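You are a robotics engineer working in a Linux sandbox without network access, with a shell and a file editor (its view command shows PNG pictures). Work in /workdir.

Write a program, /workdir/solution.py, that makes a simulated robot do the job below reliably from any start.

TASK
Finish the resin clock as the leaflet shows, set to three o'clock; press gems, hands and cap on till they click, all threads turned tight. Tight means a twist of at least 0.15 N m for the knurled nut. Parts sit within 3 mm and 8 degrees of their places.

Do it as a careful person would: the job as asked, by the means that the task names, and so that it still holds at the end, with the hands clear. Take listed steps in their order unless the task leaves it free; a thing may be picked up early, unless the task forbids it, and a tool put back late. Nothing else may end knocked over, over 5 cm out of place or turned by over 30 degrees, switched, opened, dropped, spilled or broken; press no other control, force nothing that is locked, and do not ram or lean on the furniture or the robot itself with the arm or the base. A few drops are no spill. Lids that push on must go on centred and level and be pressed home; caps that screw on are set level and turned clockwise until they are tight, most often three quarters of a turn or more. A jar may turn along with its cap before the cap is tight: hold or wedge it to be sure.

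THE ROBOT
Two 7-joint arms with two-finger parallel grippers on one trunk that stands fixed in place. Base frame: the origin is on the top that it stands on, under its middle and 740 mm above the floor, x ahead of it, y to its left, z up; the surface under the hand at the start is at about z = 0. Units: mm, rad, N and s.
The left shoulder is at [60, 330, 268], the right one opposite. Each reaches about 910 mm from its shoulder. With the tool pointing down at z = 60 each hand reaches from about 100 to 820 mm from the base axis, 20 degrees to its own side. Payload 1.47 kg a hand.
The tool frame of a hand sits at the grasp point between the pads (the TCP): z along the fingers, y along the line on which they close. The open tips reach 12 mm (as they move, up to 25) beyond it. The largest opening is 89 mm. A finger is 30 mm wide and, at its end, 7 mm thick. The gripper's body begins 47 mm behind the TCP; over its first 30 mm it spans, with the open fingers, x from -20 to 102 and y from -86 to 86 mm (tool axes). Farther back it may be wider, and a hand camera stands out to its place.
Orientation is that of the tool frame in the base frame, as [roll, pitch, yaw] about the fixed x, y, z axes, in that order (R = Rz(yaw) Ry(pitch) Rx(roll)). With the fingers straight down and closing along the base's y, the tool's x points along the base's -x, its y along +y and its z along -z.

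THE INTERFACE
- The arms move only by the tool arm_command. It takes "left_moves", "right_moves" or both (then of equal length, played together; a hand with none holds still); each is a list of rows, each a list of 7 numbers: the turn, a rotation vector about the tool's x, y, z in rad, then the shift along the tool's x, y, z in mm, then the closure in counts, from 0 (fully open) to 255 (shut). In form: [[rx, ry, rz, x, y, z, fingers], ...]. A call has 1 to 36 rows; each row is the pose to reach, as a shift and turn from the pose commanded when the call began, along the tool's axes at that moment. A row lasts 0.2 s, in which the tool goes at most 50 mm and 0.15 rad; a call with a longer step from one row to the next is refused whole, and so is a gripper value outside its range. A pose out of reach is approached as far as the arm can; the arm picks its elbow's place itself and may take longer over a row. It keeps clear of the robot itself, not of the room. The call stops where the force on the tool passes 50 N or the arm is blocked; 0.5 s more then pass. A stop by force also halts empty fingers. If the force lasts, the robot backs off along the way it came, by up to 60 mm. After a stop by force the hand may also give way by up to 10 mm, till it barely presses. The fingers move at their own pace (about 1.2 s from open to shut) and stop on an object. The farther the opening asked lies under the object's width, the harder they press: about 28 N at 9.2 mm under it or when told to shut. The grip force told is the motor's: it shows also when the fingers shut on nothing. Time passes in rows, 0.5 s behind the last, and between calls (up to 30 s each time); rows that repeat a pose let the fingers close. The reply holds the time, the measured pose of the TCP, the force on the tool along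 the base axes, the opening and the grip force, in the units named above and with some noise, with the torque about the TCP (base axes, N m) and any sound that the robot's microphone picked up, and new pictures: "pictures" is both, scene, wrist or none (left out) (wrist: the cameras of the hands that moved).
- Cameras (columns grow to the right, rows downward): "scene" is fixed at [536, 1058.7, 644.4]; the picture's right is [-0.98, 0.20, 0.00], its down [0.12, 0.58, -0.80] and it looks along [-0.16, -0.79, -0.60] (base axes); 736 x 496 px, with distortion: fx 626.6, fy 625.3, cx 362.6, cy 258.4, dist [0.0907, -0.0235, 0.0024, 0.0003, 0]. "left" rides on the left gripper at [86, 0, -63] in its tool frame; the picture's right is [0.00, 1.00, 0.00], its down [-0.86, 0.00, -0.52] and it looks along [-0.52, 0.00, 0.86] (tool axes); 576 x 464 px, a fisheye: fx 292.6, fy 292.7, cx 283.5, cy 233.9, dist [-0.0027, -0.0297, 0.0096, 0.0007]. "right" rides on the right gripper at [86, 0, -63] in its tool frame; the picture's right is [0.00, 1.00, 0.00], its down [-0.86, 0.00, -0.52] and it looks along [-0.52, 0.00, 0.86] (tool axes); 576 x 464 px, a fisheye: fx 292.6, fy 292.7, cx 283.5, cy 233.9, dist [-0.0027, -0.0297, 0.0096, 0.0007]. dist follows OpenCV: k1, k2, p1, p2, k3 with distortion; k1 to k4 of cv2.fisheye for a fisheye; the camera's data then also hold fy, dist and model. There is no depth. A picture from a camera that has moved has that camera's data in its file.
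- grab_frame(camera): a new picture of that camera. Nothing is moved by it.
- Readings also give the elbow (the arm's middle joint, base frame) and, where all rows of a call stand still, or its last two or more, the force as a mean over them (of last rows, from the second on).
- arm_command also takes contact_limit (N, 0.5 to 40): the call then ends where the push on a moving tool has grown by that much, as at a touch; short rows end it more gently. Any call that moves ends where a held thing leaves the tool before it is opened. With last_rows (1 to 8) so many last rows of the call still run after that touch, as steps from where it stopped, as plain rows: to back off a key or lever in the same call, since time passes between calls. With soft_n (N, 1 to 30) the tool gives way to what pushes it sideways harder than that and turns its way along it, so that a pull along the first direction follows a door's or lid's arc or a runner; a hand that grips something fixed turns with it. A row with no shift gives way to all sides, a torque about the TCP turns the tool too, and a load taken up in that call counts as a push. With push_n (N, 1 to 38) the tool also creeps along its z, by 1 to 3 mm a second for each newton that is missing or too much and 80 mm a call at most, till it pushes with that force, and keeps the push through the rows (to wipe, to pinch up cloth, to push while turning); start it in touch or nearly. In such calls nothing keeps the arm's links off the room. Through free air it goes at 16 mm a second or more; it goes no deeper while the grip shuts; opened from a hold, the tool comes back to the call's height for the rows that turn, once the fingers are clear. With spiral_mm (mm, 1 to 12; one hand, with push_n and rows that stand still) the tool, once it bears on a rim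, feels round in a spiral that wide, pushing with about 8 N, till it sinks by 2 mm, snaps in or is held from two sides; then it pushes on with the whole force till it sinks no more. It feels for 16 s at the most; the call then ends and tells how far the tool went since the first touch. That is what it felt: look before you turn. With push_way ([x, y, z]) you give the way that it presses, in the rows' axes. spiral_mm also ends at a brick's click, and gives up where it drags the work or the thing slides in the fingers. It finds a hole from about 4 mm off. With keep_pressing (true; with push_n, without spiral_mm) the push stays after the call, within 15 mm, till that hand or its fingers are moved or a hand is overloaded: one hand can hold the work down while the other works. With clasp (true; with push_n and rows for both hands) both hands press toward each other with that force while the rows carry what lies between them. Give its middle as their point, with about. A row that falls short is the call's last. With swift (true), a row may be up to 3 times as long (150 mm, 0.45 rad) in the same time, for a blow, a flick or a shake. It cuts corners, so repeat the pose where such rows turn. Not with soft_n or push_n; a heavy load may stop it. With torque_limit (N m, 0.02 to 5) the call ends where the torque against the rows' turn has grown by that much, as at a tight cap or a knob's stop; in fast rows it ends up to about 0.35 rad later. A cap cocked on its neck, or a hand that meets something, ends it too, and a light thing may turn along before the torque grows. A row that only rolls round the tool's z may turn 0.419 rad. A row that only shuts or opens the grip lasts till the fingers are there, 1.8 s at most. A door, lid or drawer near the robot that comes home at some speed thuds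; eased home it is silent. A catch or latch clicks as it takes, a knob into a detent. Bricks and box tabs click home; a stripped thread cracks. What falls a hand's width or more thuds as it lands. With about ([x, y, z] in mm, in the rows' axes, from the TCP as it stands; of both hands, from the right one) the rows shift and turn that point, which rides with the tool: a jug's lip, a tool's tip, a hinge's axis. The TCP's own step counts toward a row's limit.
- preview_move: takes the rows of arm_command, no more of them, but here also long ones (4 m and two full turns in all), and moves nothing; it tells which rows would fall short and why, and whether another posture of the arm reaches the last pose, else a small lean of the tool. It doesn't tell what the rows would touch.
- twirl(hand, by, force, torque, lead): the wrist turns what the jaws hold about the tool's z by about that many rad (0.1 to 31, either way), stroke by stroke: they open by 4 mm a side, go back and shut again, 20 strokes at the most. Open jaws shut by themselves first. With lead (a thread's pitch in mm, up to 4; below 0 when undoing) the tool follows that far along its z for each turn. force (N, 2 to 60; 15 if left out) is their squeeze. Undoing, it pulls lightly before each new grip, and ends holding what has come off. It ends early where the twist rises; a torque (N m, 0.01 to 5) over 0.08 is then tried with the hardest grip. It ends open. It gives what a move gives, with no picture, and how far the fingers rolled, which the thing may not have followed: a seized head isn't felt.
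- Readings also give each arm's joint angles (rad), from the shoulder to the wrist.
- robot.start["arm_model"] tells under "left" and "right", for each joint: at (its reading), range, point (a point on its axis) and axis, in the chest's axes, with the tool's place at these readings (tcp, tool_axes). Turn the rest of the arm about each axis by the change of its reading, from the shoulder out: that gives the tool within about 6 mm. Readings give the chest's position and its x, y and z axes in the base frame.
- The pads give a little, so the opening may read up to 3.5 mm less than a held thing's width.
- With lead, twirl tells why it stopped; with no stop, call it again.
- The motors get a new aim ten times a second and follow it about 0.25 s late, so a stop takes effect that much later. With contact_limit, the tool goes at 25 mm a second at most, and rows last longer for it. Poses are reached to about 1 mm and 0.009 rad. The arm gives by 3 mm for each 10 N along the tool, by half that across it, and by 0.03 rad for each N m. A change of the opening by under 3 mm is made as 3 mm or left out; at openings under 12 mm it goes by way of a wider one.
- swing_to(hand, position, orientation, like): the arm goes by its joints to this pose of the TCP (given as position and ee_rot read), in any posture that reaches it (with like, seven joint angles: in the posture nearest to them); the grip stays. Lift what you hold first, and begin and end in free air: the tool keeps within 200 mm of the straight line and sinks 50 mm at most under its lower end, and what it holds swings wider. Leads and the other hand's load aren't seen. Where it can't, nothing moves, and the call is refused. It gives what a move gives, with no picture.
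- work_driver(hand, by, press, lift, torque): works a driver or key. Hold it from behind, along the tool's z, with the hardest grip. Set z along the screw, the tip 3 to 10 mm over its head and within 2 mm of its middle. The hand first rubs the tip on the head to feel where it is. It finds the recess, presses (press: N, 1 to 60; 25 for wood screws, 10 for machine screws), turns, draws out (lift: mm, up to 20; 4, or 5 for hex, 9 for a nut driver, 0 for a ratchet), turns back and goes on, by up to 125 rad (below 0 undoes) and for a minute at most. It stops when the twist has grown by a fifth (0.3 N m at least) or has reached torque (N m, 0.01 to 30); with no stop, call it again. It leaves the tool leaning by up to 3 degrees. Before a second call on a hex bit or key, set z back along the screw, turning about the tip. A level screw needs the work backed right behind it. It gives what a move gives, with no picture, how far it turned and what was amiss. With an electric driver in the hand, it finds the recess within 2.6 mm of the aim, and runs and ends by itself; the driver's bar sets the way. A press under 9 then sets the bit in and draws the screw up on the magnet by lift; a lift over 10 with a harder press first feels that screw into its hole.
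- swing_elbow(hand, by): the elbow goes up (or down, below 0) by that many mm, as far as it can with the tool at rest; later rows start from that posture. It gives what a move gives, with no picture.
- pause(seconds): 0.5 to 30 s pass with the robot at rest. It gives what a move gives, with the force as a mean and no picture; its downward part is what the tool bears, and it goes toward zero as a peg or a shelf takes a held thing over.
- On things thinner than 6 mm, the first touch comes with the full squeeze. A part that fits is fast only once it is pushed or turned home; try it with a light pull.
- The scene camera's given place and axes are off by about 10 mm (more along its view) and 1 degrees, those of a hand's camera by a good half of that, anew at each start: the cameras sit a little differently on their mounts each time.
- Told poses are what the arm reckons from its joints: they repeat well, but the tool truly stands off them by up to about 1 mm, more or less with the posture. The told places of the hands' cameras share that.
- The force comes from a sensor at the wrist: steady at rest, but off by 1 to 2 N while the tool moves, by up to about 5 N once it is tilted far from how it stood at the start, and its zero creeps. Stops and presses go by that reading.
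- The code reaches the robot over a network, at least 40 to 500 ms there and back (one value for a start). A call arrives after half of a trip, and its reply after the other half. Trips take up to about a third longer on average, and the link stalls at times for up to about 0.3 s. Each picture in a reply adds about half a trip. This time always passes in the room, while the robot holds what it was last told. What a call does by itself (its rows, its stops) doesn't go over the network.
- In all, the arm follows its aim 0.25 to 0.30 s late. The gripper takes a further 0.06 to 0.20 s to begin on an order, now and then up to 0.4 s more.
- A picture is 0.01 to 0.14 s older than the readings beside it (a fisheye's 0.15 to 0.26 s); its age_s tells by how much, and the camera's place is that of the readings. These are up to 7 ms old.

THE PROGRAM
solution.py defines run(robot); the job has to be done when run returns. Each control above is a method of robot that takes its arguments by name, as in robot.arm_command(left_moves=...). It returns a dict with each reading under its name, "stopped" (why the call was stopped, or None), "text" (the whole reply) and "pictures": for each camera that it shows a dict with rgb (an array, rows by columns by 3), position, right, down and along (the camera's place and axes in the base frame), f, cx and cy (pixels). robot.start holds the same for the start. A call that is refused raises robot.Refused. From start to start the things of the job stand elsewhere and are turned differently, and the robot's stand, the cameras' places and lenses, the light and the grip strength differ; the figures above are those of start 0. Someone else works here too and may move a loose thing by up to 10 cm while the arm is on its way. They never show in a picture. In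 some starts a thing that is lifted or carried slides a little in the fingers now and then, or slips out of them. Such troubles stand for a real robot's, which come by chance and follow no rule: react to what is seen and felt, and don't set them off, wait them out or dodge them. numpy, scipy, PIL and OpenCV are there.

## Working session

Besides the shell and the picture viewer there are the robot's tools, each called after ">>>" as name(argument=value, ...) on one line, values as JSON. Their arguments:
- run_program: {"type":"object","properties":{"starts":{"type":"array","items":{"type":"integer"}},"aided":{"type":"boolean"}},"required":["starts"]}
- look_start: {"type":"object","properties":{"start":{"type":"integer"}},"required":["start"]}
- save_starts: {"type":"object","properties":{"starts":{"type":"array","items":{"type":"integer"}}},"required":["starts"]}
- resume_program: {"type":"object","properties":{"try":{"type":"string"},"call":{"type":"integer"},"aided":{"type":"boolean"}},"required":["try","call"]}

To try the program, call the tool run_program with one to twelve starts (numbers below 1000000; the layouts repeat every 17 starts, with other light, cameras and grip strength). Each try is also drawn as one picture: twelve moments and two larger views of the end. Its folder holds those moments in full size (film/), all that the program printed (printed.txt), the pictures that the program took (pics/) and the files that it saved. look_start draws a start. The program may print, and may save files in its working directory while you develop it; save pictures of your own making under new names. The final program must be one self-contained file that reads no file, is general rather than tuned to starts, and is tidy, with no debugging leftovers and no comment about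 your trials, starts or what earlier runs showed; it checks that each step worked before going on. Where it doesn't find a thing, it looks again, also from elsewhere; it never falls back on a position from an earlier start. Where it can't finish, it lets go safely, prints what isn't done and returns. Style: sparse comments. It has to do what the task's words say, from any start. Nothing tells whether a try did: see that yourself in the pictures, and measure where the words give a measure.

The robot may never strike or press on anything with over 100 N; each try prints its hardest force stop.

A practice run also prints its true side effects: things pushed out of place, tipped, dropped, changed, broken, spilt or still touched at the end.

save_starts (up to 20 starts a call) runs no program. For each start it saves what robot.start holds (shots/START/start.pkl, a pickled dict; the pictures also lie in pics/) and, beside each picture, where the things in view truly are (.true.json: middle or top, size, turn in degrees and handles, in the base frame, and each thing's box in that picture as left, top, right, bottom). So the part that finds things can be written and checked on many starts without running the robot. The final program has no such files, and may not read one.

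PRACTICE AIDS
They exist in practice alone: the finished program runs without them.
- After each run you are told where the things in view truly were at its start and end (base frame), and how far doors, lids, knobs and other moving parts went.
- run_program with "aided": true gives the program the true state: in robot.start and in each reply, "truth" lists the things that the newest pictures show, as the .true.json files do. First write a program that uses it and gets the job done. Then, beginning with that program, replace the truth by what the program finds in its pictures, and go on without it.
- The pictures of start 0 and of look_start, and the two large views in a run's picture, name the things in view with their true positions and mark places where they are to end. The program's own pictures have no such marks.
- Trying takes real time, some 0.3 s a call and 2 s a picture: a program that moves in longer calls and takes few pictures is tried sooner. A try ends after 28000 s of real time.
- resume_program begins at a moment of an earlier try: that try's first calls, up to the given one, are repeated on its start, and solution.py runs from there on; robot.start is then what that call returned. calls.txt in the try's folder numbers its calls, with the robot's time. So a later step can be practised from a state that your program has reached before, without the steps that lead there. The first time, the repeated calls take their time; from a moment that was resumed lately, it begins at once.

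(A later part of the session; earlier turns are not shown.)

View /workdir/v/a.png

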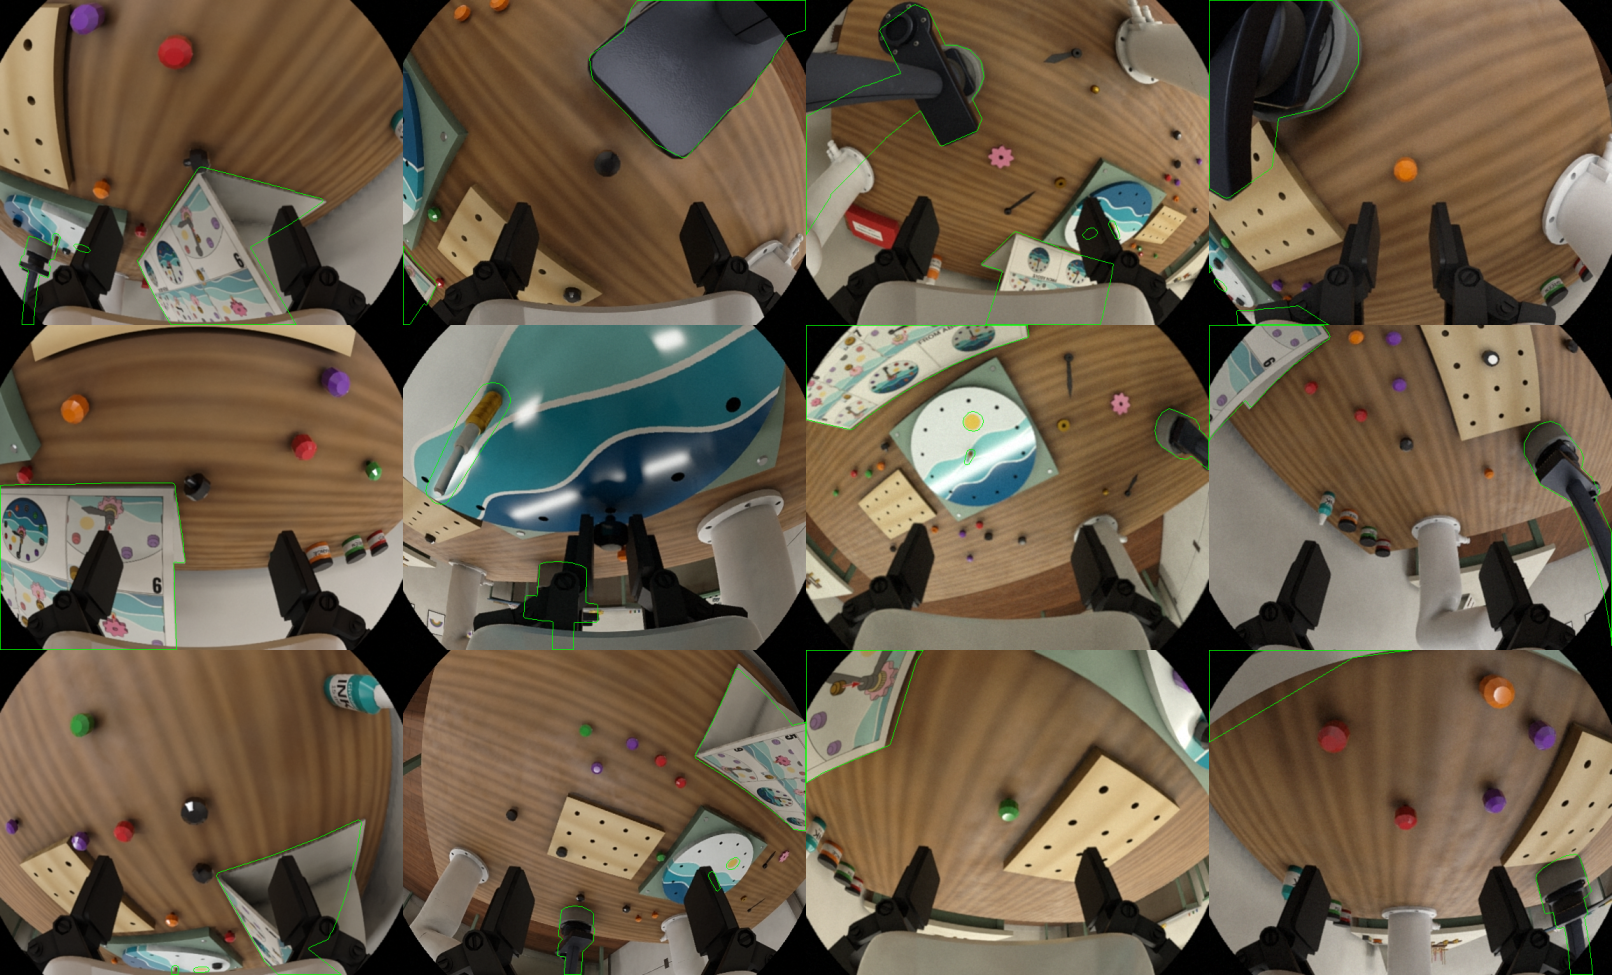

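```bash
cd /workdir; wc -l src/*; cat src/a_base.py src/b_dial.py
```

```text
  351 src/a_base.py
   94 src/b_dial.py
  215 src/c_parts.py
  215 src/d_room.py
  169 src/e_look.py
  169 src/f_hand.py
  244 src/g_job.py
 1457 total
"""Finishes the resin clock as its leaflet shows. Units: mm, rad, N."""
import contextlib
import copy
import itertools
import re
from collections import namedtuple

import cv2
import numpy as np
from scipy import ndimage
from scipy.optimize import least_squares, minimize
from scipy.spatial import ConvexHull
from scipy.spatial.distance import cdist
from scipy.spatial.transform import Rotation

UP = np.array([0.0, 0.0, 1.0])
TOOL_DOWN = np.diag([-1.0, 1.0, -1.0])
SIDE = {'left': 1, 'right': -1}
SHOULDER = {'left': np.array([60.0, 330.0, 0.0]), 'right': np.array([60.0, -330.0, 0.0])}
SHOULDER_Z, UPPER_ARM, FOREARM = 268.0, 298.0, 360.0
CAMERA = np.array([86.0, 0.0, -88.0])  # in the tool's axes, from between the fingertips
TIP = 25.0  # from the TCP to the fingertips
OPEN, SHUT = 89.0, 0.0
CARRY, HOVER = 110.0, 55.0

DIAL_Z, DIAL_R, HOLE_R = 32.0, 118.0, 95.0
PLATE_Z, HOLDER_Z, SPINDLE_TOP = 20.0, 15.0, 76.0


class Trouble(Exception):
    pass


def norm(v):
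    return np.linalg.norm(v, axis=-1)


def unit(v):
    return v / norm(v)[..., None]


def apart(a, b):
    return norm(np.asarray(a)[..., :2] - np.asarray(b)[..., :2])


def wrap(angle, period=2 * np.pi):
    return (angle + period / 2) % period - period / 2


def ramp(x, low, high):
    return np.clip((x - low) / (high - low), 0, 1)


def turn(vector):
    return cv2.Rodrigues(np.asarray(vector, float))[0]


def heading(angle):
    return np.array([np.cos(angle), np.sin(angle), 0.0])


def bearing(v):
    return float(np.arctan2(v[1], v[0]))


def at_height(p, z):
    return np.array([p[0], p[1], z], float)


def around(count):
    return np.arange(count) * 2 * np.pi / count


def attitude(yaw, tilt=0.0, spin=0.0):
    """Turned to yaw, tipped so that the top leans toward yaw, then spun about its own axis."""
    return turn(UP * yaw) @ turn([0, tilt, 0]) @ turn(UP * spin)


def tool(yaw, lean=0.0):
    """Fingers down with the camera looking toward yaw; a positive lean takes the camera higher."""
    return attitude(yaw, lean) @ TOOL_DOWN


def split(R):
    """Yaw and remaining tilt (a rotation vector) of a tool orientation."""
    _, _, z, w = Rotation.from_matrix(R @ TOOL_DOWN).as_quat()
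    yaw = wrap(2 * np.arctan2(z, w))
    return yaw, Rotation.from_matrix(tool(yaw).T @ R).as_rotvec()


class Frame:
    """A place on the table with axes as on the leaflet: right, up (toward yaw) and height."""

    def __init__(self, x, y, yaw):
        self.centre, self.yaw = np.array([x, y, 0.0]), yaw
        self.axes = np.array([heading(yaw - np.pi / 2), heading(yaw), UP])

    def local(self, points):
        return (points - self.centre) @ self.axes.T

    def point(self, right, up, z):
        return self.centre + np.stack(np.broadcast_arrays(right, up, z), -1) @ self.axes

    def toward(self, hour):
        return self.yaw - hour * np.pi / 6

    def holes(self):
        return self.point(HOLE_R * np.sin(around(12)), HOLE_R * np.cos(around(12)), DIAL_Z)


class View:
    """A picture with its camera; mount is a correction (shift, turn) in the camera's axes."""

    def __init__(self, picture, mount=None, balance=1.0, gap=OPEN):
        self.picture, self.rgb, self.balance, self.gap = picture, picture['rgb'], balance, gap
        u, _, vt = np.linalg.svd(np.array([picture['right'], picture['down'], picture['along']], float).T)
        self.R, self.p = u @ vt, np.array(picture['position'], float)
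        if mount is not None:
            self.p, self.R = self.p + self.R @ mount[:3], self.R @ turn(mount[3:])
        self.focal = np.array([picture['f'], picture['fy']])
        self.centre = np.array([picture['cx'], picture['cy']])
        self.k = np.array(picture['dist'], float)
        self.fisheye = picture['model'] == 'fisheye'
        self.blank = np.zeros(self.rgb.shape[:2], np.uint8)

    def without(self, pieces, margin):
        """The same view with small convex pieces blanked out."""
        view = copy.copy(self)
        view.blank = self.blank.copy()
        for piece in pieces:
            if np.any((piece - self.p) @ self.R[:, 2] > 0):
                corners = cv2.convexHull(np.int32(self.project(piece).round()))
                cv2.fillConvexPoly(view.blank, corners, 1)
                cv2.polylines(view.blank, [corners], True, 1, int(1 + 2 * margin * self.focal[0] / norm(piece.mean(0) - self.p)))
        return view

    def stretch(self, angle):
        s = angle * angle
        return 1 + s * (self.k[0] + s * (self.k[1] + s * (self.k[2] + s * self.k[3])))

    def project(self, points):
        q = (np.asarray(points, float) - self.p) @ self.R
        r = np.hypot(q[..., 0], q[..., 1]) + 1e-9
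        angle = np.minimum(np.arctan2(r, q[..., 2]), 1.45)
        if self.fisheye:
            spread = angle * self.stretch(angle)
        else:
            t = np.tan(np.minimum(angle, 1.0))
            spread = t * (1 + self.k[0] * t ** 2 + self.k[1] * t ** 4)
        return self.centre + self.focal * q[..., :2] * (spread / r)[..., None]

    def hit(self, pixels, z):
        q = (np.asarray(pixels, float) - self.centre) / self.focal
        angle = r = norm(q) + 1e-9
        for _ in range(10):
            angle = r / self.stretch(angle)
        ray = np.concatenate([q * (np.sin(angle) / r)[..., None], np.cos(angle)[..., None]], -1) @ self.R.T
        return self.p + ray * ((z - self.p[2]) / np.minimum(ray[..., 2], -1e-3))[..., None]

    def sample(self, points, image=None):
        where = self.project(points).astype(np.float32)
        return cv2.remap(self.rgb if image is None else image, where[..., 0], where[..., 1], cv2.INTER_LINEAR)

    def shows(self, points):
        """Whether points are in the picture, clear of the lens's rim and of the gripper."""
        pixels = self.project(points)
        size = np.array(self.rgb.shape[1::-1])
        column, row = np.moveaxis(np.clip(pixels.round().astype(int), 0, size - 1), -1, 0)
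        inside = np.all((pixels > 2) & (pixels < size - 3), -1) & (self.blank[row, column] == 0)
        if not self.fisheye:
            return inside
        u, v = np.moveaxis((pixels - self.centre) / self.focal, -1, 0)
        past_fingers = (v < 0.09 + 0.08 * ramp(self.gap, 50, OPEN)) | (np.abs(u) < 0.0038 * self.gap)
        return inside & (np.hypot(u, v) < 0.97) & (v < 0.6) & past_fingers


class Load(namedtuple('Load', 'kind middle turn gap grip')):
    """A held part; its middle and turn are in the tool's axes."""

    def blade(self):
        spheres = self.kind.spheres[1:]
        return np.c_[self.middle + (spheres[:, :3] - self.kind.middle * UP) @ self.turn.T, spheres[:, 3]]


class Arm:
    """One arm; poses are (tip, R), with the tip between the fingertips."""

    def __init__(self, rig, side):
        self.rig, self.side, self.shoulder = rig, side, SHOULDER[side]
        self.opening, self.load = OPEN, None
        self.mount, self.balance = None, 1.0

    def read(self, name):
        return np.array(self.rig.reply[f'{self.side}_{name}'], float)

    @property
    def R(self):
        return Rotation.from_euler('xyz', self.read('ee_rot')).as_matrix()

    @property
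    def tip(self):
        return self.read('position') + self.R[:, 2] * TIP

    @property
    def gap(self):
        return float(self.read('finger_gap'))

    def holds(self):
        return self.load is not None and self.gap > 0.6 * self.load.gap

    def counts(self):
        return 255 if self.opening <= SHUT else float(np.clip((89.3 - self.opening) / 0.35, 0, 255))

    def twist(self, tip, yaw):
        """The last joint's share of a yaw, zero in the middle of its range."""
        return wrap(yaw - bearing(tip - self.shoulder) - np.pi)

    def wrist(self, tip, R):
        """Where the last joint but one stands, off the tool's axis toward the shoulder."""
        on_axis = tip - 272 * R[:, 2]
        inward = at_height(self.shoulder, SHOULDER_Z) - on_axis
        return on_axis + 76 * unit(inward - (inward @ R[:, 2]) * R[:, 2])

    def elbow(self, tip, R):
        """Where the elbow stands for a pose when it is as high as it can be."""
        root = at_height(self.shoulder, SHOULDER_Z)
        reach = self.wrist(tip, R) - root
        span = norm(reach)
        rise = np.arcsin(reach[2] / span) + np.arccos(np.clip((UPPER_ARM ** 2 + span ** 2 - FOREARM ** 2) / (2 * UPPER_ARM * span), -1, 1))
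        return root + UPPER_ARM * (np.cos(rise) * heading(bearing(reach)) + np.sin(rise) * UP)

    def span(self, tip, R):
        return norm(self.wrist(tip, R) - at_height(self.shoulder, SHOULDER_Z))

    def strain(self, tip, R):
        """A penalty for poses near the ends of the arm's range."""
        sideways = abs(R[:, 2] @ heading(bearing(tip - self.shoulder) + np.pi / 2))
        return (max(self.span(tip, R) - 610, 0) + 0.5 * max(200 - apart(tip - 272 * R[:, 2], self.shoulder), 0)
                + 30 * max(abs(self.twist(tip, split(R)[0])) - 2.5, 0) + 120 * max(sideways - 0.3, 0))

    def wound(self):
        """Whether the upper arm or the forearm has rolled far out of the arm's plane."""
        return np.abs(self.read('joint angles')[[2, 4]]).max() > 1.0

    def unwind(self):
        """Goes by the joints to a plain posture with the fingers down, high over where they are."""
        side, out = SIDE[self.side], bearing(self.tip - self.shoulder)
        twist = np.clip(self.twist(self.tip, split(self.R)[0]), -2.5, 2.5)
        with contextlib.suppress(self.rig.robot.Refused):
            self.rig.call('swing_to', hand=self.side, position=at_height(self.tip, max(self.tip[2], 200) + TIP).tolist(),
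                          orientation=Rotation.from_matrix(tool(out + np.pi + twist)).as_euler('xyz').tolist(),
                          like=[-side * out, 0.0, 0.0, 1.5, 0.0, 1.4, float(side * twist)])

    def spheres(self, pose=None):
        """Spheres that wrap the arm's links as they stand, or as they would for a pose."""
        tip, R = pose or (self.tip, self.R)
        out = bearing(tip - self.shoulder) if pose else -SIDE[self.side] * self.read('joint angles')[0]
        root = at_height(self.shoulder, SHOULDER_Z)
        joints = [root, root + 62 * heading(out + np.pi / 2), self.elbow(tip, R) if pose else self.read('elbow'), self.wrist(tip, R), tip]
        return np.array([[*p, 62] for a, b in zip(joints, joints[1:]) for p in np.linspace(a, b, 5)])

    def raise_elbow(self, slack=0.0):
        if norm(self.read('elbow') - self.elbow(self.tip, self.R)) > slack:
            self.rig.call('swing_elbow', hand=self.side, by=200)

    def route(self, stops, step=45.0):
        """Poses in small steps through the stops, turning the way the wrist has room for."""
        tip, (yaw, tilt) = self.tip, split(self.R)
        joint = SIDE[self.side] * self.read('joint angles')[6]
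        twist = joint + wrap(self.twist(tip, yaw) - joint)
        poses = []
        for goal, R in stops:
            goal_yaw, goal_tilt = split(R)
            sweep = wrap(bearing(goal - self.shoulder) - bearing(tip - self.shoulder))
            change = wrap(goal_yaw - yaw)
            if abs(twist + change - sweep) > max(np.pi, abs(twist) + 0.15):
                change -= 2 * np.pi * np.sign(twist + change - sweep)
            turning = abs(change) + norm(goal_tilt - tilt)
            count = int(np.ceil(max(1, (norm(goal - tip) + TIP * turning) / step, turning / 0.13)))
            for s in np.arange(1, count + 1) / count:
                poses.append((tip + s * (goal - tip), tool(yaw + s * change) @ turn(tilt + s * (goal_tilt - tilt))))
            tip, yaw, tilt, twist = goal, yaw + change, goal_tilt, twist + change - sweep
        return poses

    def rows(self, poses):
        p0, R0 = self.read('position'), self.R
        rows, spin = [], np.zeros(3)
        for tip, R in poses:
            short = Rotation.from_matrix(R0.T @ R).as_rotvec()
            spin = min((short + k * 2 * np.pi * short / (norm(short) + 1e-9) for k in (0, -1, 1)), key=lambda v: norm(v - spin))
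            rows.append([*spin.tolist(), *(R0.T @ (tip - R[:, 2] * TIP - p0)).tolist(), self.counts()])
        return rows

    def reaches(self, poses):
        """Whether the arm could follow the poses; nothing moves."""
        sparse = poses[::-1][::len(poses) // 34 + 1][::-1]
        try:
            reply = self.rig.robot.preview_move(**{f'{self.side}_moves': self.rows(sparse)})
        except self.rig.robot.Refused:
            return False
        return 'would fall short' not in reply['text']

    def command(self, rows, look=False, **options):
        reply = self.rig.call('arm_command', **{f'{self.side}_moves': rows},
                              pictures='wrist' if look else 'none', **options)
        return View(reply['pictures'][self.side], self.mount, self.balance, self.gap) if look else None

    def follow(self, poses, **options):
        """Runs the poses and tells whether the last one was reached without a stop."""
        while poses:
            poses = self.route(poses[:1]) + poses[1:]
            count = 22 if options else 12
            self.command(self.rows(poses[:count]), **options)
            poses = poses[count:]
            if self.rig.reply['stopped'] or 'out of reach' in self.rig.reply['text']:
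                return False
            if poses and not options:
                self.raise_elbow(100)
        return True

    def move(self, tip, R, step=45.0, **options):
        return self.follow(self.route([(tip, R)], step), **options)

    def settle(self, tip, R, within=0.8):
        for _ in range(6):
            miss = tip - self.tip
            if norm(miss[:2]) < within and norm(miss) < 1.5 and np.linalg.norm(self.R - R) < 0.025:
                break
            self.move(tip - 0.4 * miss * (norm(miss) < 2.5), R, step=20)

    def stay(self, rows=1, **options):
        return self.command([[0.0] * 6 + [self.counts()]] * rows, **options)

    def grip(self, opening):
        self.opening = opening
        self.stay()

    def look(self):
        return self.stay(look=True)


class Rig:
    def __init__(self, robot):
        self.robot, self.reply = robot, robot.start
        self.arms = [Arm(self, side) for side in SIDE]
        self.clicked, self.chance = False, np.random.default_rng(0)

    def call(self, name, **arguments):
        self.reply = getattr(self.robot, name)(**arguments)
        self.clicked |= bool(re.search(r'heard.*(snap|click)', self.reply['text']))
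        return self.reply


def plane(middle, half, step, z):
    """Points of a level square; rows run along x and columns along y."""
    s = np.arange(-half, half + step / 2, step)
    x, y = np.meshgrid(middle[0] + s, middle[1] + s, indexing='ij')
    return np.stack([x, y, np.full_like(x, z)], -1)


def match(views, points, quality, pattern, size, yaws):
    """The frame in which a pattern (right, up -> weight) best fits a quality of the colours at the points."""
    votes, weights = np.zeros(points.shape[:2]), np.zeros(points.shape[:2])
    for view in views:
        steep = (view.p[2] - points[..., 2]) / norm(points - view.p)
        weight = view.shows(points) * ramp(steep, 0.3, 0.9) ** 2
        votes += weight * quality(view, points)
        weights += weight
    seen = (votes / (weights + 0.02)).astype(np.float32)
    patch = plane([0, 0], size, norm(points[0, 1] - points[0, 0]), 0)
    best, frame = 0.3, None
    for yaw in yaws:
        kernel = pattern(*np.moveaxis(Frame(0, 0, yaw).local(patch), -1, 0)[:2])
        score = cv2.filter2D(seen, -1, kernel / kernel.clip(0).sum(), borderType=cv2.BORDER_CONSTANT)
        cell = np.unravel_index(score.argmax(), score.shape)
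        if score[cell] > best:
            best, frame = score[cell], Frame(*points[cell][:2], yaw)
    return frame


def rough_dial(views):
    """Matches the dial's half of blue sea."""
    def blue(view, points):
        rgb = view.sample(points, cv2.GaussianBlur(view.rgb, (0, 0), 1.2)).astype(float)
        return ramp((rgb[..., 2] - rgb[..., 0]) / (rgb.max(-1) + 10), 0.1, 0.25)

    def sea(right, up):
        radius = np.hypot(right, up)
        return np.where((radius < DIAL_R) & (up < 9), 1.0, -0.7 * (radius < 150))

    return match(views, plane([400, 0], 700, 5.0, DIAL_Z), blue, sea, 150, around(72))


def dark_spots(view, middle, half=150):
    """Pixels at the centres of hole-sized dark spots at the dial's height."""
    step = 0.5
    points = plane(middle, half, step, DIAL_Z)
    level = view.sample(points, view.rgb.max(-1)).astype(np.float32)
    ground = cv2.morphologyEx(cv2.GaussianBlur(level, (0, 0), 1.5), cv2.MORPH_CLOSE, np.ones((25, 25), np.uint8))
    labels, _ = ndimage.label(cv2.GaussianBlur(level, (0, 0), 1) < 0.55 * ground)
    spots = []
    for i, box in enumerate(ndimage.find_objects(labels), 1):
        blob = points[box][labels[box] == i]
        if 12 < len(blob) * step ** 2 < 60 and np.ptp(blob, axis=0).max() < 10 and view.shows(blob).all():
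            spots.append(view.project(blob.mean(0)))
    return np.array(spots).reshape(-1, 2)


def ring_of_holes(spots, guess):
    """The hours and indices of the spots that form a ring of holes, turned as near to the guess as they allow."""
    z = spots[:, 0] + 1j * spots[:, 1]
    best, found = 4.5, None
    for (a, b), steps in itertools.product(itertools.permutations(z, 2), range(2, 7)):
        spoke = (a - b) / (1 - np.exp(1j * steps * np.pi / 6))
        if 0.8 < abs(spoke) / HOLE_R < 1.2:
            yaw = guess.yaw + wrap(np.angle(spoke) - guess.yaw, np.pi / 6)
            misses = np.abs((a - spoke + abs(spoke) * np.exp(1j * (yaw - around(12))))[:, None] - z)
            score = ramp(misses.min(1), 12, 3).sum()
            if score > best:
                hours = np.flatnonzero(misses.min(1) < 10)
                best, found = score, (hours, misses.argmin(1)[hours])
    return found


def calibrate(views, guess):
    """The camera's mount and the dial's frame from views of the holes, or None if they disagree."""
    sightings = []
    for view in views:
        pixels = dark_spots(view, guess.centre)
        ring = ring_of_holes(view.hit(pixels, DIAL_Z), guess)
        if ring:
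            sightings.append((view.picture, ring[0], pixels[ring[1]]))
    if len(sightings) < 4:
        return None

    def errors(x):
        holes = Frame(*x[6:]).holes()
        return np.concatenate([(View(picture, x[:6]).project(holes[hours]) - pixels).ravel()
                               for picture, hours, pixels in sightings] + [x[:3] / 40, x[3:6] / 0.08])

    x = np.r_[np.zeros(6), guess.centre[:2], guess.yaw]
    for loss, scale in (('soft_l1', 5.0), ('cauchy', 0.7)):
        fit = least_squares(errors, x, loss=loss, f_scale=scale, x_scale=[1, 1, 1, 0.005, 0.005, 0.005, 1, 1, 0.01])
        x = fit.x
    return (x[:6], Frame(*x[6:])) if np.median(np.abs(fit.fun)) < 0.8 else None
```

```bash
cd /workdir; cat src/c_parts.py src/d_room.py
```

```text
PALETTE = {
    'wood': [(170, 146, 128), (147, 119, 98), (127, 96, 67), (118, 85, 54), (95, 69, 49), (99, 67, 39), (70, 48, 32)],
    'holder': [(218, 192, 150), (184, 155, 110)],
    'clock': [(151, 163, 152), (116, 130, 116), (66, 76, 62), (122, 186, 191), (42, 143, 165), (28, 89, 128), (54, 109, 139)],
    'white': [(211, 210, 212), (165, 162, 160)],
    'black': [(14, 8, 5), (36, 24, 16), (34, 31, 29), (53, 48, 45), (82, 79, 79), (115, 112, 113)],
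    'red': [(98, 25, 16), (143, 52, 48), (165, 35, 36), (200, 105, 105)],
    'orange': [(167, 91, 40), (171, 86, 24), (187, 93, 15), (105, 46, 10), (215, 130, 65)],
    'purple': [(107, 54, 135), (92, 57, 106), (50, 24, 52), (165, 130, 190)],
    'green': [(38, 61, 18), (51, 130, 53), (69, 116, 61), (120, 170, 120)],
    'pink': [(185, 111, 134), (207, 139, 162), (235, 195, 210), (75, 34, 38)],
    'brass': [(178, 138, 42), (124, 86, 15), (93, 61, 11), (52, 27, 2), (227, 214, 136), (255, 250, 180)]}
GROUNDS = ('wood', 'holder', 'clock')


def hue(rgb):
    r, g, b = np.moveaxis(np.log(np.asarray(rgb, np.float32) + 10), -1, 0)
    return np.stack([r - g, b - g, (r + g + b) / 9], -1)


def hues(view, points):
    return hue(view.sample(points, cv2.GaussianBlur(view.rgb, (0, 0), 0.6)) * view.balance)


def colours(view, points):
    """For each colour of the palette, how likely it is that the view shows it at the points."""
    seen = hues(view, points).reshape(-1, 3)
    misses = np.array([cdist(seen, hue(shades)).min(1) for shades in PALETTE.values()], np.float32)
    weights = np.exp((misses.min(0) - misses) / 0.03)
    return dict(zip(PALETTE, (weights / weights.sum(0)).reshape(-1, *points.shape[:2])))


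def lathe(*profile, sides=12):
    return np.array([radius * heading(angle) + z * UP for radius, z in profile for angle in around(sides)])


def slab(height, *outline):
    return np.array([(x, side * y, z) for x, y in outline for side in (1, -1) for z in (0, height)], float)


class Kind:
    """A sort of part: convex pieces around an upright axis, and the tilts at which it can come to rest."""

    def __init__(self, name, colour, pieces, width, middle, depth, tilts=(0,), yaws=(0,), blade=()):
        self.name, self.colour, self.width, self.middle, self.depth = name, colour, width, middle, depth
        self.hulls, self.yaws = [ConvexHull(piece) for piece in pieces], yaws
        self.glossy, self.bladed = name == 'black gem', len(blade) > 0
        self.rests = [(tilt, 0.0) for tilt in np.radians(tilts)] + [(np.pi / 2, np.pi / 2), (np.pi / 2, -np.pi / 2)] * self.bladed
        self.vertices = np.vstack(pieces)
        self.height, self.length = self.vertices[:, 2].max(), self.vertices[:, 0].max()
        self.spheres = np.array([(0, 0, middle, width / 2 + 1), *((x, 0, 0, 6) for x in blade)], float)

    def facings(self, tilt):
        """The yaws to try at a tilt."""
        return self.yaws if len(self.yaws) > 1 or np.sin(tilt) < 0.01 else around(8)


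def gem(colour, r, tilts):
    pieces = [lathe((r, 8), (r, 17), (r * 0.55, 21)), lathe((2.7, 0), (3.5, 1), (3.5, 8), sides=8)]
    return Kind(f'{colour} gem', colour, pieces, 2 * r, 12.5, 2.0, tilts)


def hand(name, overturned, *outline):
    return Kind(name, 'black', [lathe((8, 0), (8, 9)), slab(1.5, *outline)], 16, 4.5, 2.0, (0, overturned), around(36),
                np.arange(14, outline[-1][0], 10))


GEMS = {'black': gem('black', 11, (0, 45, 90, 141, 180)),
        **{colour: gem(colour, 9, (0, 53, 90, 135, 180)) for colour in ('red', 'orange', 'purple', 'green')}}
PETAL = slab(8, (0, 0), (16, 6.6), (21.5, 2), (22.5, 0))
ROSETTE = Kind('rosette', 'pink', [PETAL @ turn(UP * angle) for angle in around(8)], 43, 4, 2.5, yaws=around(32)[:4])
NUT = Kind('nut', 'brass', [lathe((12, 0), (12, 9), sides=16)], 24, 4.5, 1.2, (0, 90))
HOUR_HAND = hand('hour hand', 171, (6, 3.4), (40, 7.3), (56, 0))
MINUTE_HAND = hand('minute hand', 174, (6, 3.4), (57.5, 5), (80, 0))
CAP = Kind('cap', 'brass', [lathe((7, 0), (7, 9.5), (5, 12), (1, 13))], 14, 6, 3.5, (0, 90, 165))
KINDS = [*GEMS.values(), ROSETTE, NUT, HOUR_HAND, MINUTE_HAND, CAP]

SPINDLE_AND_SUN = [lathe((5, DIAL_Z), (4, 51), (2, SPINDLE_TOP)), lathe((15, 0), (15, 1)) + [35, 47, DIAL_Z]]
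LEAFLET = [(slab(2, (-35, 30), (35, 30)) + [right, up, 0]) @ turn([-slope, 0, 0])
           for slope, rows in ((0, 3), (np.pi / 3, 5)) for up in 30 + 60 * np.arange(rows) for right in range(-175, 176, 70)]
CAMERA_STAND = [lathe((46, 0), (46, 70)), slab(38, (-95, 24), (0, 24)) + 70 * UP, slab(38, (0, 24), (68, 24)) + 70 * UP,
                *(lathe((18, z), (18, z + 60)) + [-5, -3, 0] for z in range(100, 400, 60))]


class Part:
    """A part at rest on a floor, placed by the middle of its body."""

    def __init__(self, kind, x, y, yaw, tilt, floor, spin=0.0):
        self.kind, self.yaw, self.tilt, self.floor, self.spin = kind, yaw, tilt, floor, spin
        self.R = attitude(yaw, tilt, spin)
        lift = kind.middle * self.R[2, 2] - (kind.vertices @ self.R[2]).min()
        self.middle = np.array([x, y, floor + lift])
        self.foot = self.middle - kind.middle * self.R[:, 2]
        self.score = self.match = self.margin = 0.0

    def shifted(self, dx, dy, dyaw):
        return Part(self.kind, self.middle[0] + dx, self.middle[1] + dy, self.yaw + dyaw, self.tilt, self.floor, self.spin)

    def lowered(self, tilt):
        """A hand that stands on its point, let down about that point to another tilt."""
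        far_end = [self.kind.length, 0, -self.kind.middle]
        return Part(self.kind, *(self.middle + (self.R - attitude(self.yaw, tilt)) @ far_end)[:2], self.yaw, tilt, self.floor)

    def pieces(self):
        return [self.foot + hull.points @ self.R.T for hull in self.kind.hulls]

    def spheres(self):
        return np.c_[self.foot + self.kind.spheres[:, :3] @ self.R.T, self.kind.spheres[:, 3]]

    def covers(self, place):
        spheres = self.spheres()
        return np.any(apart(spheres, place) < spheres[:, 3] + 3)

    def nears(self, other):
        mine, theirs = self.spheres(), other.spheres()
        return np.any(cdist(mine[:, :2], theirs[:, :2]) < mine[:, 3:] + theirs[:, 3] + 15)

    def plausible(self):
        return self.match > 0.42 and self.score > 6


class Patch:
    """What one view says for and against a kind of part on a level square."""

    def __init__(self, view, place, kind):
        half = 16 + 1.1 * kind.length
        self.eye, self.z, self.step = view.p, place[2], 0.2 + half / 200
        points = plane(place, half, self.step, self.z)
        self.corner = points[0, 0, :2]
        share, seen, self.shown = colours(view, points), hues(view, points), view.shows(points)
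        paper = cv2.morphologyEx(share['white'], cv2.MORPH_OPEN, np.ones((round(13 / self.step),) * 2))
        ground, glint = sum(share[name] for name in GROUNDS) + 0.5 * paper, share['white'] - paper
        change = seen - np.median(seen[ground >= np.median(ground)], 0)
        own = share[kind.colour]
        if kind.glossy:
            own = own * ramp(seen[..., 0] - seen[..., 1], 0.45, 0.25)
            evidence = 2 * own + glint * 1.5 - 1
        else:
            unlike = np.maximum(ramp(norm(change), 0, 0.4), glint)
            evidence = own - ground + 4 * (unlike - cv2.GaussianBlur(unlike, (0, 0), 1.5 / self.step))
        dark = ramp(-change[..., 2], 0.03, 0.2)
        mirror = 0.5 * dark * (1 - own) - 0.5 * (own + glint) - 0.3 * (1 - dark)
        self.own, self.glint, self.evidence, self.mirror = (np.float32(a * self.shown) for a in (own, glint, evidence, mirror))

    def outline(self, part):
        """2 where the part shows its own colour, 1 where the facets of a black gem mirror the table."""
        mask = np.zeros(self.own.shape, np.uint8)
        sight = unit(self.eye - part.middle)
        for hull in part.kind.hulls[::1 if sight @ part.R[:, 2] < 0 else -1]:
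            rays = part.foot + hull.points @ part.R.T - self.eye
            cast = (self.eye + rays * ((self.z - self.eye[2]) / rays[:, 2:]))[:, :2]
            cells = ((cast - self.corner)[:, ::-1] * 16 / self.step).round().astype(np.int32)
            cv2.fillConvexPoly(mask, cv2.convexHull(cells), 1 if part.kind.glossy else 2, shift=4)
            if part.kind.glossy:
                normals = hull.equations[:, :3] @ part.R.T
                facing = normals @ sight
                cv2.fillPoly(mask, cells[hull.simplices[(facing > 0) & (2 * facing * normals[:, 2] > sight[2])]], 2, shift=4)
        return mask

    def score(self, part):
        mask = self.outline(part)
        return float(self.evidence[mask == 2].sum() + self.mirror[mask == 1].sum()) * self.step ** 2

    def match(self, part):
        """How fully the colour fills the part's outline and leaves its surroundings free."""
        mask = self.outline(part)
        rim = (cv2.dilate(mask, np.ones((3, 3)), iterations=round(4 / self.step)) > 0) & (mask == 0)
        filled = (self.own + self.glint)[mask == 2].sum() / max(self.shown[mask == 2].sum(), 0.75 * np.sum(mask == 2), 1)
        return filled - cv2.mean(self.own, np.uint8(rim))[0]


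def polish(part, patches, steps):
    def scored(trial):
        trial.score = np.mean([patch.score(trial) for patch in patches])
        return trial

    moves = [(1, 0, 0), (0, 1, 0)] + [(0, 0, 1 / part.kind.length)] * (len(part.kind.facings(part.tilt)) > 1)
    part = scored(part)
    for step in steps:
        for _ in range(6):
            best = max((scored(part.shifted(*np.multiply(move, s))) for move in moves for s in (step, -step)),
                       key=lambda trial: trial.score)
            if best.score <= part.score:
                break
            part = best
    return part


def identify(views, place, kinds, floors, upright=False):
    """The part of one of the kinds (all of a colour) that best explains what the views show near a place."""
    fits = []
    for kind in kinds:
        patches = [Patch(view, place, kind) for view in views]
        for (tilt, spin), floor in itertools.product(kind.rests[:1 if upright else None], floors):
            trials = [Part(kind, *(place - x * attitude(yaw, tilt, spin)[:, 0])[:2], yaw, tilt, floor, spin)
                      for yaw in kind.facings(tilt) for x in kind.spheres[:, 0]]
            trials = [polish(trial, patches, () if kind.bladed else (3,)) for trial in trials]
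            trials.sort(key=lambda trial: -trial.score)
            part = max((polish(trial, patches, (3, 1.5, 0.7, 0.3)) for trial in trials[:3]), key=lambda trial: trial.score)
            part.match = np.mean([patch.match(part) for patch in patches])
            part.score = part.score * (np.clip(part.match, 0.1, 0.6) / 0.6 if upright else 1) + 6 * (tilt == 0)
            fits.append(part)
    best, *others = sorted(fits, key=lambda part: -part.score)
    best.margin = (best.score - others[0].score) * len(views) if others else np.inf
    return best


def pieces_of(parts):
    return [piece for part in parts for piece in part.pieces()]


def alike(colour):
    return [kind for kind in KINDS if kind.colour == colour]


def box(q, low, high):
    """Signed distance from a box."""
    d = np.maximum(np.asarray(low) - q, q - np.asarray(high))
    return norm(np.maximum(d, 0)) + np.minimum(d.max(-1), 0)


def post(points, middle, radius, low, high):
    """Signed distance from an upright cylinder."""
    return box(np.stack([apart(points, middle), points[..., 2]], -1), [-radius, low], [radius, high])


def hand_spheres(opening):
    """Spheres (x, y, z, radius) that wrap the gripper, in the tool's axes from between the fingertips."""
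    half = opening / 2
    finger = [(x, half + 3.5, z, 3.5) for x in (-12, -4, 4, 12) for z in (-3.5, -10)]
    finger += [(x, half + 7, z, 7) for x in (-9, 0, 9) for z in (-18, -31)]
    finger += [(0, half + 18, -50, 13), (0, 48 + 0.6 * half, -68, 11)]
    body = [(0, 27, z, 30) for z in (-98, -130, -162)]
    middle = [(92, 0, -108, 24), (58, 0, -133, 12), (-42, 0, -118, 22), (-42, 0, -135, 22)]
    middle += [(0, 0, z, 46) for z in (-200, -245, -290)]
    return np.array([(x, s * y, z, r) for x, y, z, r in finger + body for s in (1, -1)] + middle, float)


def hovering(poses):
    return [(tip - HOVER * R[:, 2], R) for tip, R in poses]


class Room:
    """What the hands have to keep clear of."""

    def __init__(self, arms, dial):
        self.arms, self.dial, self.holder, self.leaflet = arms, dial, None, None
        self.parts, self.mounted = [], []

    def fixtures(self, points):
        """Distance from everything but the table, the loose parts and the arms' links."""
        q = self.dial.local(points)
        sheet = self.leaflet.local(points) if self.leaflet else q - [20, 150, 0]
        width = 215 if self.leaflet else 250
        distances = [
            box(q, [-127, -127, -50], [127, 127, 20]), post(points, self.dial.centre, DIAL_R, -50, DIAL_Z),
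            post(points, self.dial.centre, 4, 0, SPINDLE_TOP),
            np.maximum(box(sheet, [-width, -50, -50], [width, 220, 275]), 0.5 * sheet[..., 2] - 0.866 * sheet[..., 1]),
            400 - q[..., 1], 920 - np.abs(q[..., 0] + 40), box(q, [-900, 305, -50], [900, 500, 130]), box(q, [455, 215, -50], [900, 500, 60]),
            box(q, [-900, 160, 680], [900, 500, 900]), post(points, [0, 0], 50, -50, 70), box(points, [-100, -27, 70], [72, 27, 108]),
            post(points, [-5, -3], 20, 0, 900)]
        for shoulder in SHOULDER.values():
            distances += [post(points, shoulder, 64, -50, 12), post(points, shoulder, 48, 0, 320)]
        if self.holder:
            distances.append(box(self.holder.local(points), [-96, -71, -50], [96, 71, HOLDER_Z]))
        return np.min(distances, 0)

    def on_table(self, points, margin=0):
        return box(self.dial.local(points)[..., :2], [-660, -430], [660, 400]) < -margin

    def floor(self, points):
        """The height of what a part at these places would rest on."""
        on_holder = box(self.holder.local(points)[..., :2], [-95, -70], [95, 70]) < 0 if self.holder else False
        return np.select([apart(points, self.dial.centre) < DIAL_R,
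                          box(self.dial.local(points)[..., :2], [-125, -125], [125, 125]) < 0, on_holder],
                         [DIAL_Z, PLATE_Z, HOLDER_Z], 0.0)

    def find_furniture(self, views):
        """Measures the gem holder and the lower edge of the leaflet."""
        def board(right, up):
            outside = np.maximum(np.abs(right) - 95, np.abs(up) - 70)
            return np.where(outside < 0, 1.0, -1.0 * (outside < 20))

        def edge(right, up):
            return np.where((np.abs(right) < 210) & (up > 0), 1.0, -0.7) * (np.abs(up) < 14) * (np.abs(right) < 240)

        def paper(view, points):
            share = colours(view, points)
            return share['white'] + 0.5 * share['holder']

        yaws = self.dial.yaw + np.radians(np.arange(-30, 31))
        self.holder = match(views, plane(self.dial.point(-260, -20, 0), 240, 2.0, HOLDER_Z),
                            lambda view, points: colours(view, points)['holder'], board, 150, yaws) or self.holder
        self.leaflet = match(views, plane(self.dial.point(0, 180, 0), 330, 2.0, 0), paper, edge, 244, yaws[10:-10]) or self.leaflet

    def floors(self, place):
        """The heights at which the foot of a part near a place could be; a gem may stand in a hole of the holder."""
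        levels = set(self.floor(place + 6 * np.array([heading(angle) for angle in around(4)])))
        return levels | {HOLDER_Z - 9} if HOLDER_Z in levels else levels

    def spot(self, views, middle, half):
        """The loose parts that the views show within a square, taken as upright."""
        if not views:
            return []
        points = plane(middle, half, 2.5, 0)
        points[..., 2] = self.floor(points) + 9
        free = (self.fixtures(points) > 2) & self.on_table(points)
        views = self.without_known(views)
        shown = np.array([view.shows(points) for view in views])
        weights = shown * free * [(300 * (view.p[2] - points[..., 2]) / norm(points - view.p) ** 2) ** 2 for view in views]
        shares = [colours(view, points) for view in views]
        peaks, fits, parts = [], [], []
        for colour in sorted({kind.colour for kind in KINDS}):
            votes = weights * [cv2.blur(share[colour] * mask, (5, 5)) for share, mask in zip(shares, shown)]
            support = votes.sum(0) / (weights.sum(0) + 0.1)
            for i, j in np.argwhere((support > 0.3) & (support == ndimage.maximum_filter(support, 7))):
                best = [views[k] for k in np.argsort(-votes[:, i, j])[:3] if weights[k, i, j] > 0]
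                peaks.append((support[i, j], colour, points[i, j], best))
        for _, colour, place, best in sorted(peaks, key=lambda peak: -peak[0]):
            if not any(part.covers(place) and part.match > 0.68 for part, _, _ in fits):
                fits.append((identify(best, place, alike(colour), self.floors(place), upright=True), place, best))
        for part, place, best in sorted(fits, key=lambda fit: -fit[0].score * fit[0].match):
            if any(other.covers(place) for other in parts):
                continue
            if any(other.nears(part) and other.kind.colour == part.kind.colour for other in parts):
                rest = [view.without(pieces_of(parts), 1.0) for view in best]
                part = identify(rest, place, alike(part.kind.colour), self.floors(place), upright=True)
            if part.plausible() and self.on_table(part.middle) and not any(other.covers(part.middle) for other in parts):
                parts.append(part)
        return parts

    def without_known(self, views):
        """The views with the fixed things blanked out that could be taken for loose parts."""
        known = CAMERA_STAND + pieces_of(self.mounted) + [self.dial.point(*piece.T) for piece in SPINDLE_AND_SUN]
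        if self.leaflet:
            known += [self.leaflet.point(*piece.T) for piece in LEAFLET]
        return [view.without(known, 2.0) for view in views]

    def without_neighbours(self, views, part):
        others = pieces_of(other for other in self.parts if other is not part and other.nears(part))
        return [view.without(others, 0.5) for view in self.without_known(views)]

    def distance(self, arm, points, skip=None, arm_margin=10):
        spheres = np.vstack([part.spheres() for part in self.parts + self.mounted if part is not skip]
                            + [other.spheres() + [0, 0, 0, arm_margin] for other in self.arms if other is not arm])
        gaps = (cdist(points.reshape(-1, 3), spheres[:, :3]) - spheres[:, 3]).min(1)
        return np.minimum(self.fixtures(points), gaps.reshape(points.shape[:-1]))

    def clearance(self, arm, poses, opening, skip=None, arm_margin=10):
        """Per pose, the room left around the fingers and around the rest of the hand, the wrist and the elbow."""
        spheres = hand_spheres(opening)
        if arm.load:
            spheres = np.vstack([spheres, arm.load.blade()])
        points = np.array([np.vstack([tip + spheres[:, :3] @ R.T, arm.wrist(tip, R), arm.elbow(tip, R)]) for tip, R in poses])
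        radii, fingers = np.r_[spheres[:, 3], 70, 70], np.r_[spheres[:, 2] > -40, False, False]
        room = self.distance(arm, points, skip, arm_margin) - radii
        return room[:, fingers].min(1), np.minimum(room, points[..., 2] - radii)[:, ~fingers].min(1)

    def access(self, arm, poses, opening, skip=None):
        """Per pose, the room left around the hand there and on the way in along the fingers."""
        hover = hovering(poses)
        lifted = [(at_height(tip, max(tip[2], CARRY)), R) for tip, R in hover]
        return np.minimum.reduce([self.clearance(arm, poses, opening, skip)[1],
                                  *self.clearance(arm, hover, opening, skip), *self.clearance(arm, lifted, opening, skip)])

    def path(self, arm, tip, R, skip=None):
        """Poses that lift the hand, take it round the furniture and lower it to a pose; None if there's no room."""
        def ends(tip, R):
            rise = max(CARRY - tip[2], 0)
            slanted = [tip - rise * R[:, 2] / max(-R[2, 2], 0.7)] if rise and R[2, 2] > -0.995 else []
            return [tip + rise * UP] + slanted

        def swung(via, angle, R):
            return via, turn(UP * (bearing(via - arm.shoulder) - angle)) @ R

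        def trial(leave, vias, enter):
            poses = arm.route([(leave, arm.R), *vias, (enter, R), (tip, R)])
            tips = np.array([p for p, _ in poses])
            room = np.minimum(*self.clearance(arm, poses, max(arm.opening, 20), skip, arm_margin=-20))
            ease = np.minimum.reduce([room, apart(tips, arm.shoulder) - 200, [660 - arm.span(*pose) for pose in poses]])
            blocked = room.min() < min(3, room[0] - 1, room[-1] - 1)
            cost = np.inf if blocked else np.sum(np.maximum(30 - ease, 0) ** 2) / 30 + len(poses)
            return cost, -1 if blocked else ease[tips[:, 2] > CARRY - 1].min(initial=99), poses

        leave, enter = min(itertools.product(ends(arm.tip, arm.R), ends(tip, R)), key=lambda e: trial(e[0], [], e[1])[0])
        trials = [trial(leave, [], enter)]
        if trials[0][1] < 30:
            height = max(leave[2], enter[2])
            start, end = wrap(bearing(leave - arm.shoulder)), wrap(bearing(enter - arm.shoulder))
            arc = [at_height(arm.shoulder + 320 * heading(a), height) for a in (start, (start + end) / 2, end)]
            raised = [at_height(p, max(height, 240)) for p in (leave, enter)]
            trials.append(trial(leave, [(raised[0], arm.R), (raised[1], R)], enter))
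            inward = [self.dial.point(np.clip(self.dial.local(p)[0], -400, 400), 0, height) for p in (leave, enter)]
            for via in arc + inward + [np.array([250, 0, height]), at_height(self.dial.centre, height)]:
                trials.append(trial(leave, [swung(via, start, arm.R), swung(via, end, R)], enter))
            trials.append(trial(leave, [swung(arc[0], start, arm.R), swung(arc[1], start, arm.R),
                                        swung(arc[1], end, R), swung(arc[2], end, R)], enter))
        cost, _, poses = min(trials, key=lambda t: t[0])
        return poses if cost < np.inf else None

    def ranked(self, arm, poses, scores, skip=None, entries=None):
        """Indices of the best poses that the arm can get to, each by way of its entry pose; best first."""
        scores = np.array([score - arm.strain(*pose) if score > -60 else -np.inf for pose, score in zip(poses, scores)])
        tips, turns = (np.array(column) for column in zip(*poses))
        for _ in range(14):
            i = int(np.argmax(scores))
            if scores[i] < -60:
                return
            tip, R = poses[i]
            path = self.path(arm, *(entries or poses)[i], skip)
            if path and arm.reaches(path + [poses[i]]):
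                yield i
            scores -= (12 * ramp(norm(R[:, 2] - turns[..., 2]) + norm(tip - tips) / 500, 0.25, 0)
                       * (1 + ramp(turns[..., 0] @ R[:, 0], 0.5, 1)))
            scores[i] = -np.inf

    def vantages(self, arm, point, distance, unlike, slant):
        """Poses that point the fingers at a place from a distance, and how good each is to look from."""
        grid = list(itertools.product(around(16), (0.0, 0.3, -0.3, 0.55)))
        poses = [(point - distance * tool(yaw, lean)[:, 2], tool(yaw, lean)) for yaw, lean in grid]
        room = np.minimum(*self.clearance(arm, poses, arm.opening))
        sights = np.array([tip + R @ CAMERA - point for tip, R in poses])
        blocked = self.fixtures(point + sights * np.linspace(0.25, 1, 12)[:, None, None]).min(0)
        scores = np.where(room > 4, np.minimum(room, 30), -np.inf) + np.minimum(blocked - 20, 0)
        scores -= [25 * abs(lean - slant) + 2 * abs(wrap(yaw - split(arm.R)[0])) for yaw, lean in grid]
        for view in unlike:
            scores -= 35 * ramp(norm(unit(sights) - unit(view.p - point)), min(0.75, 130 / distance), 0.1)
        return poses, scores
```

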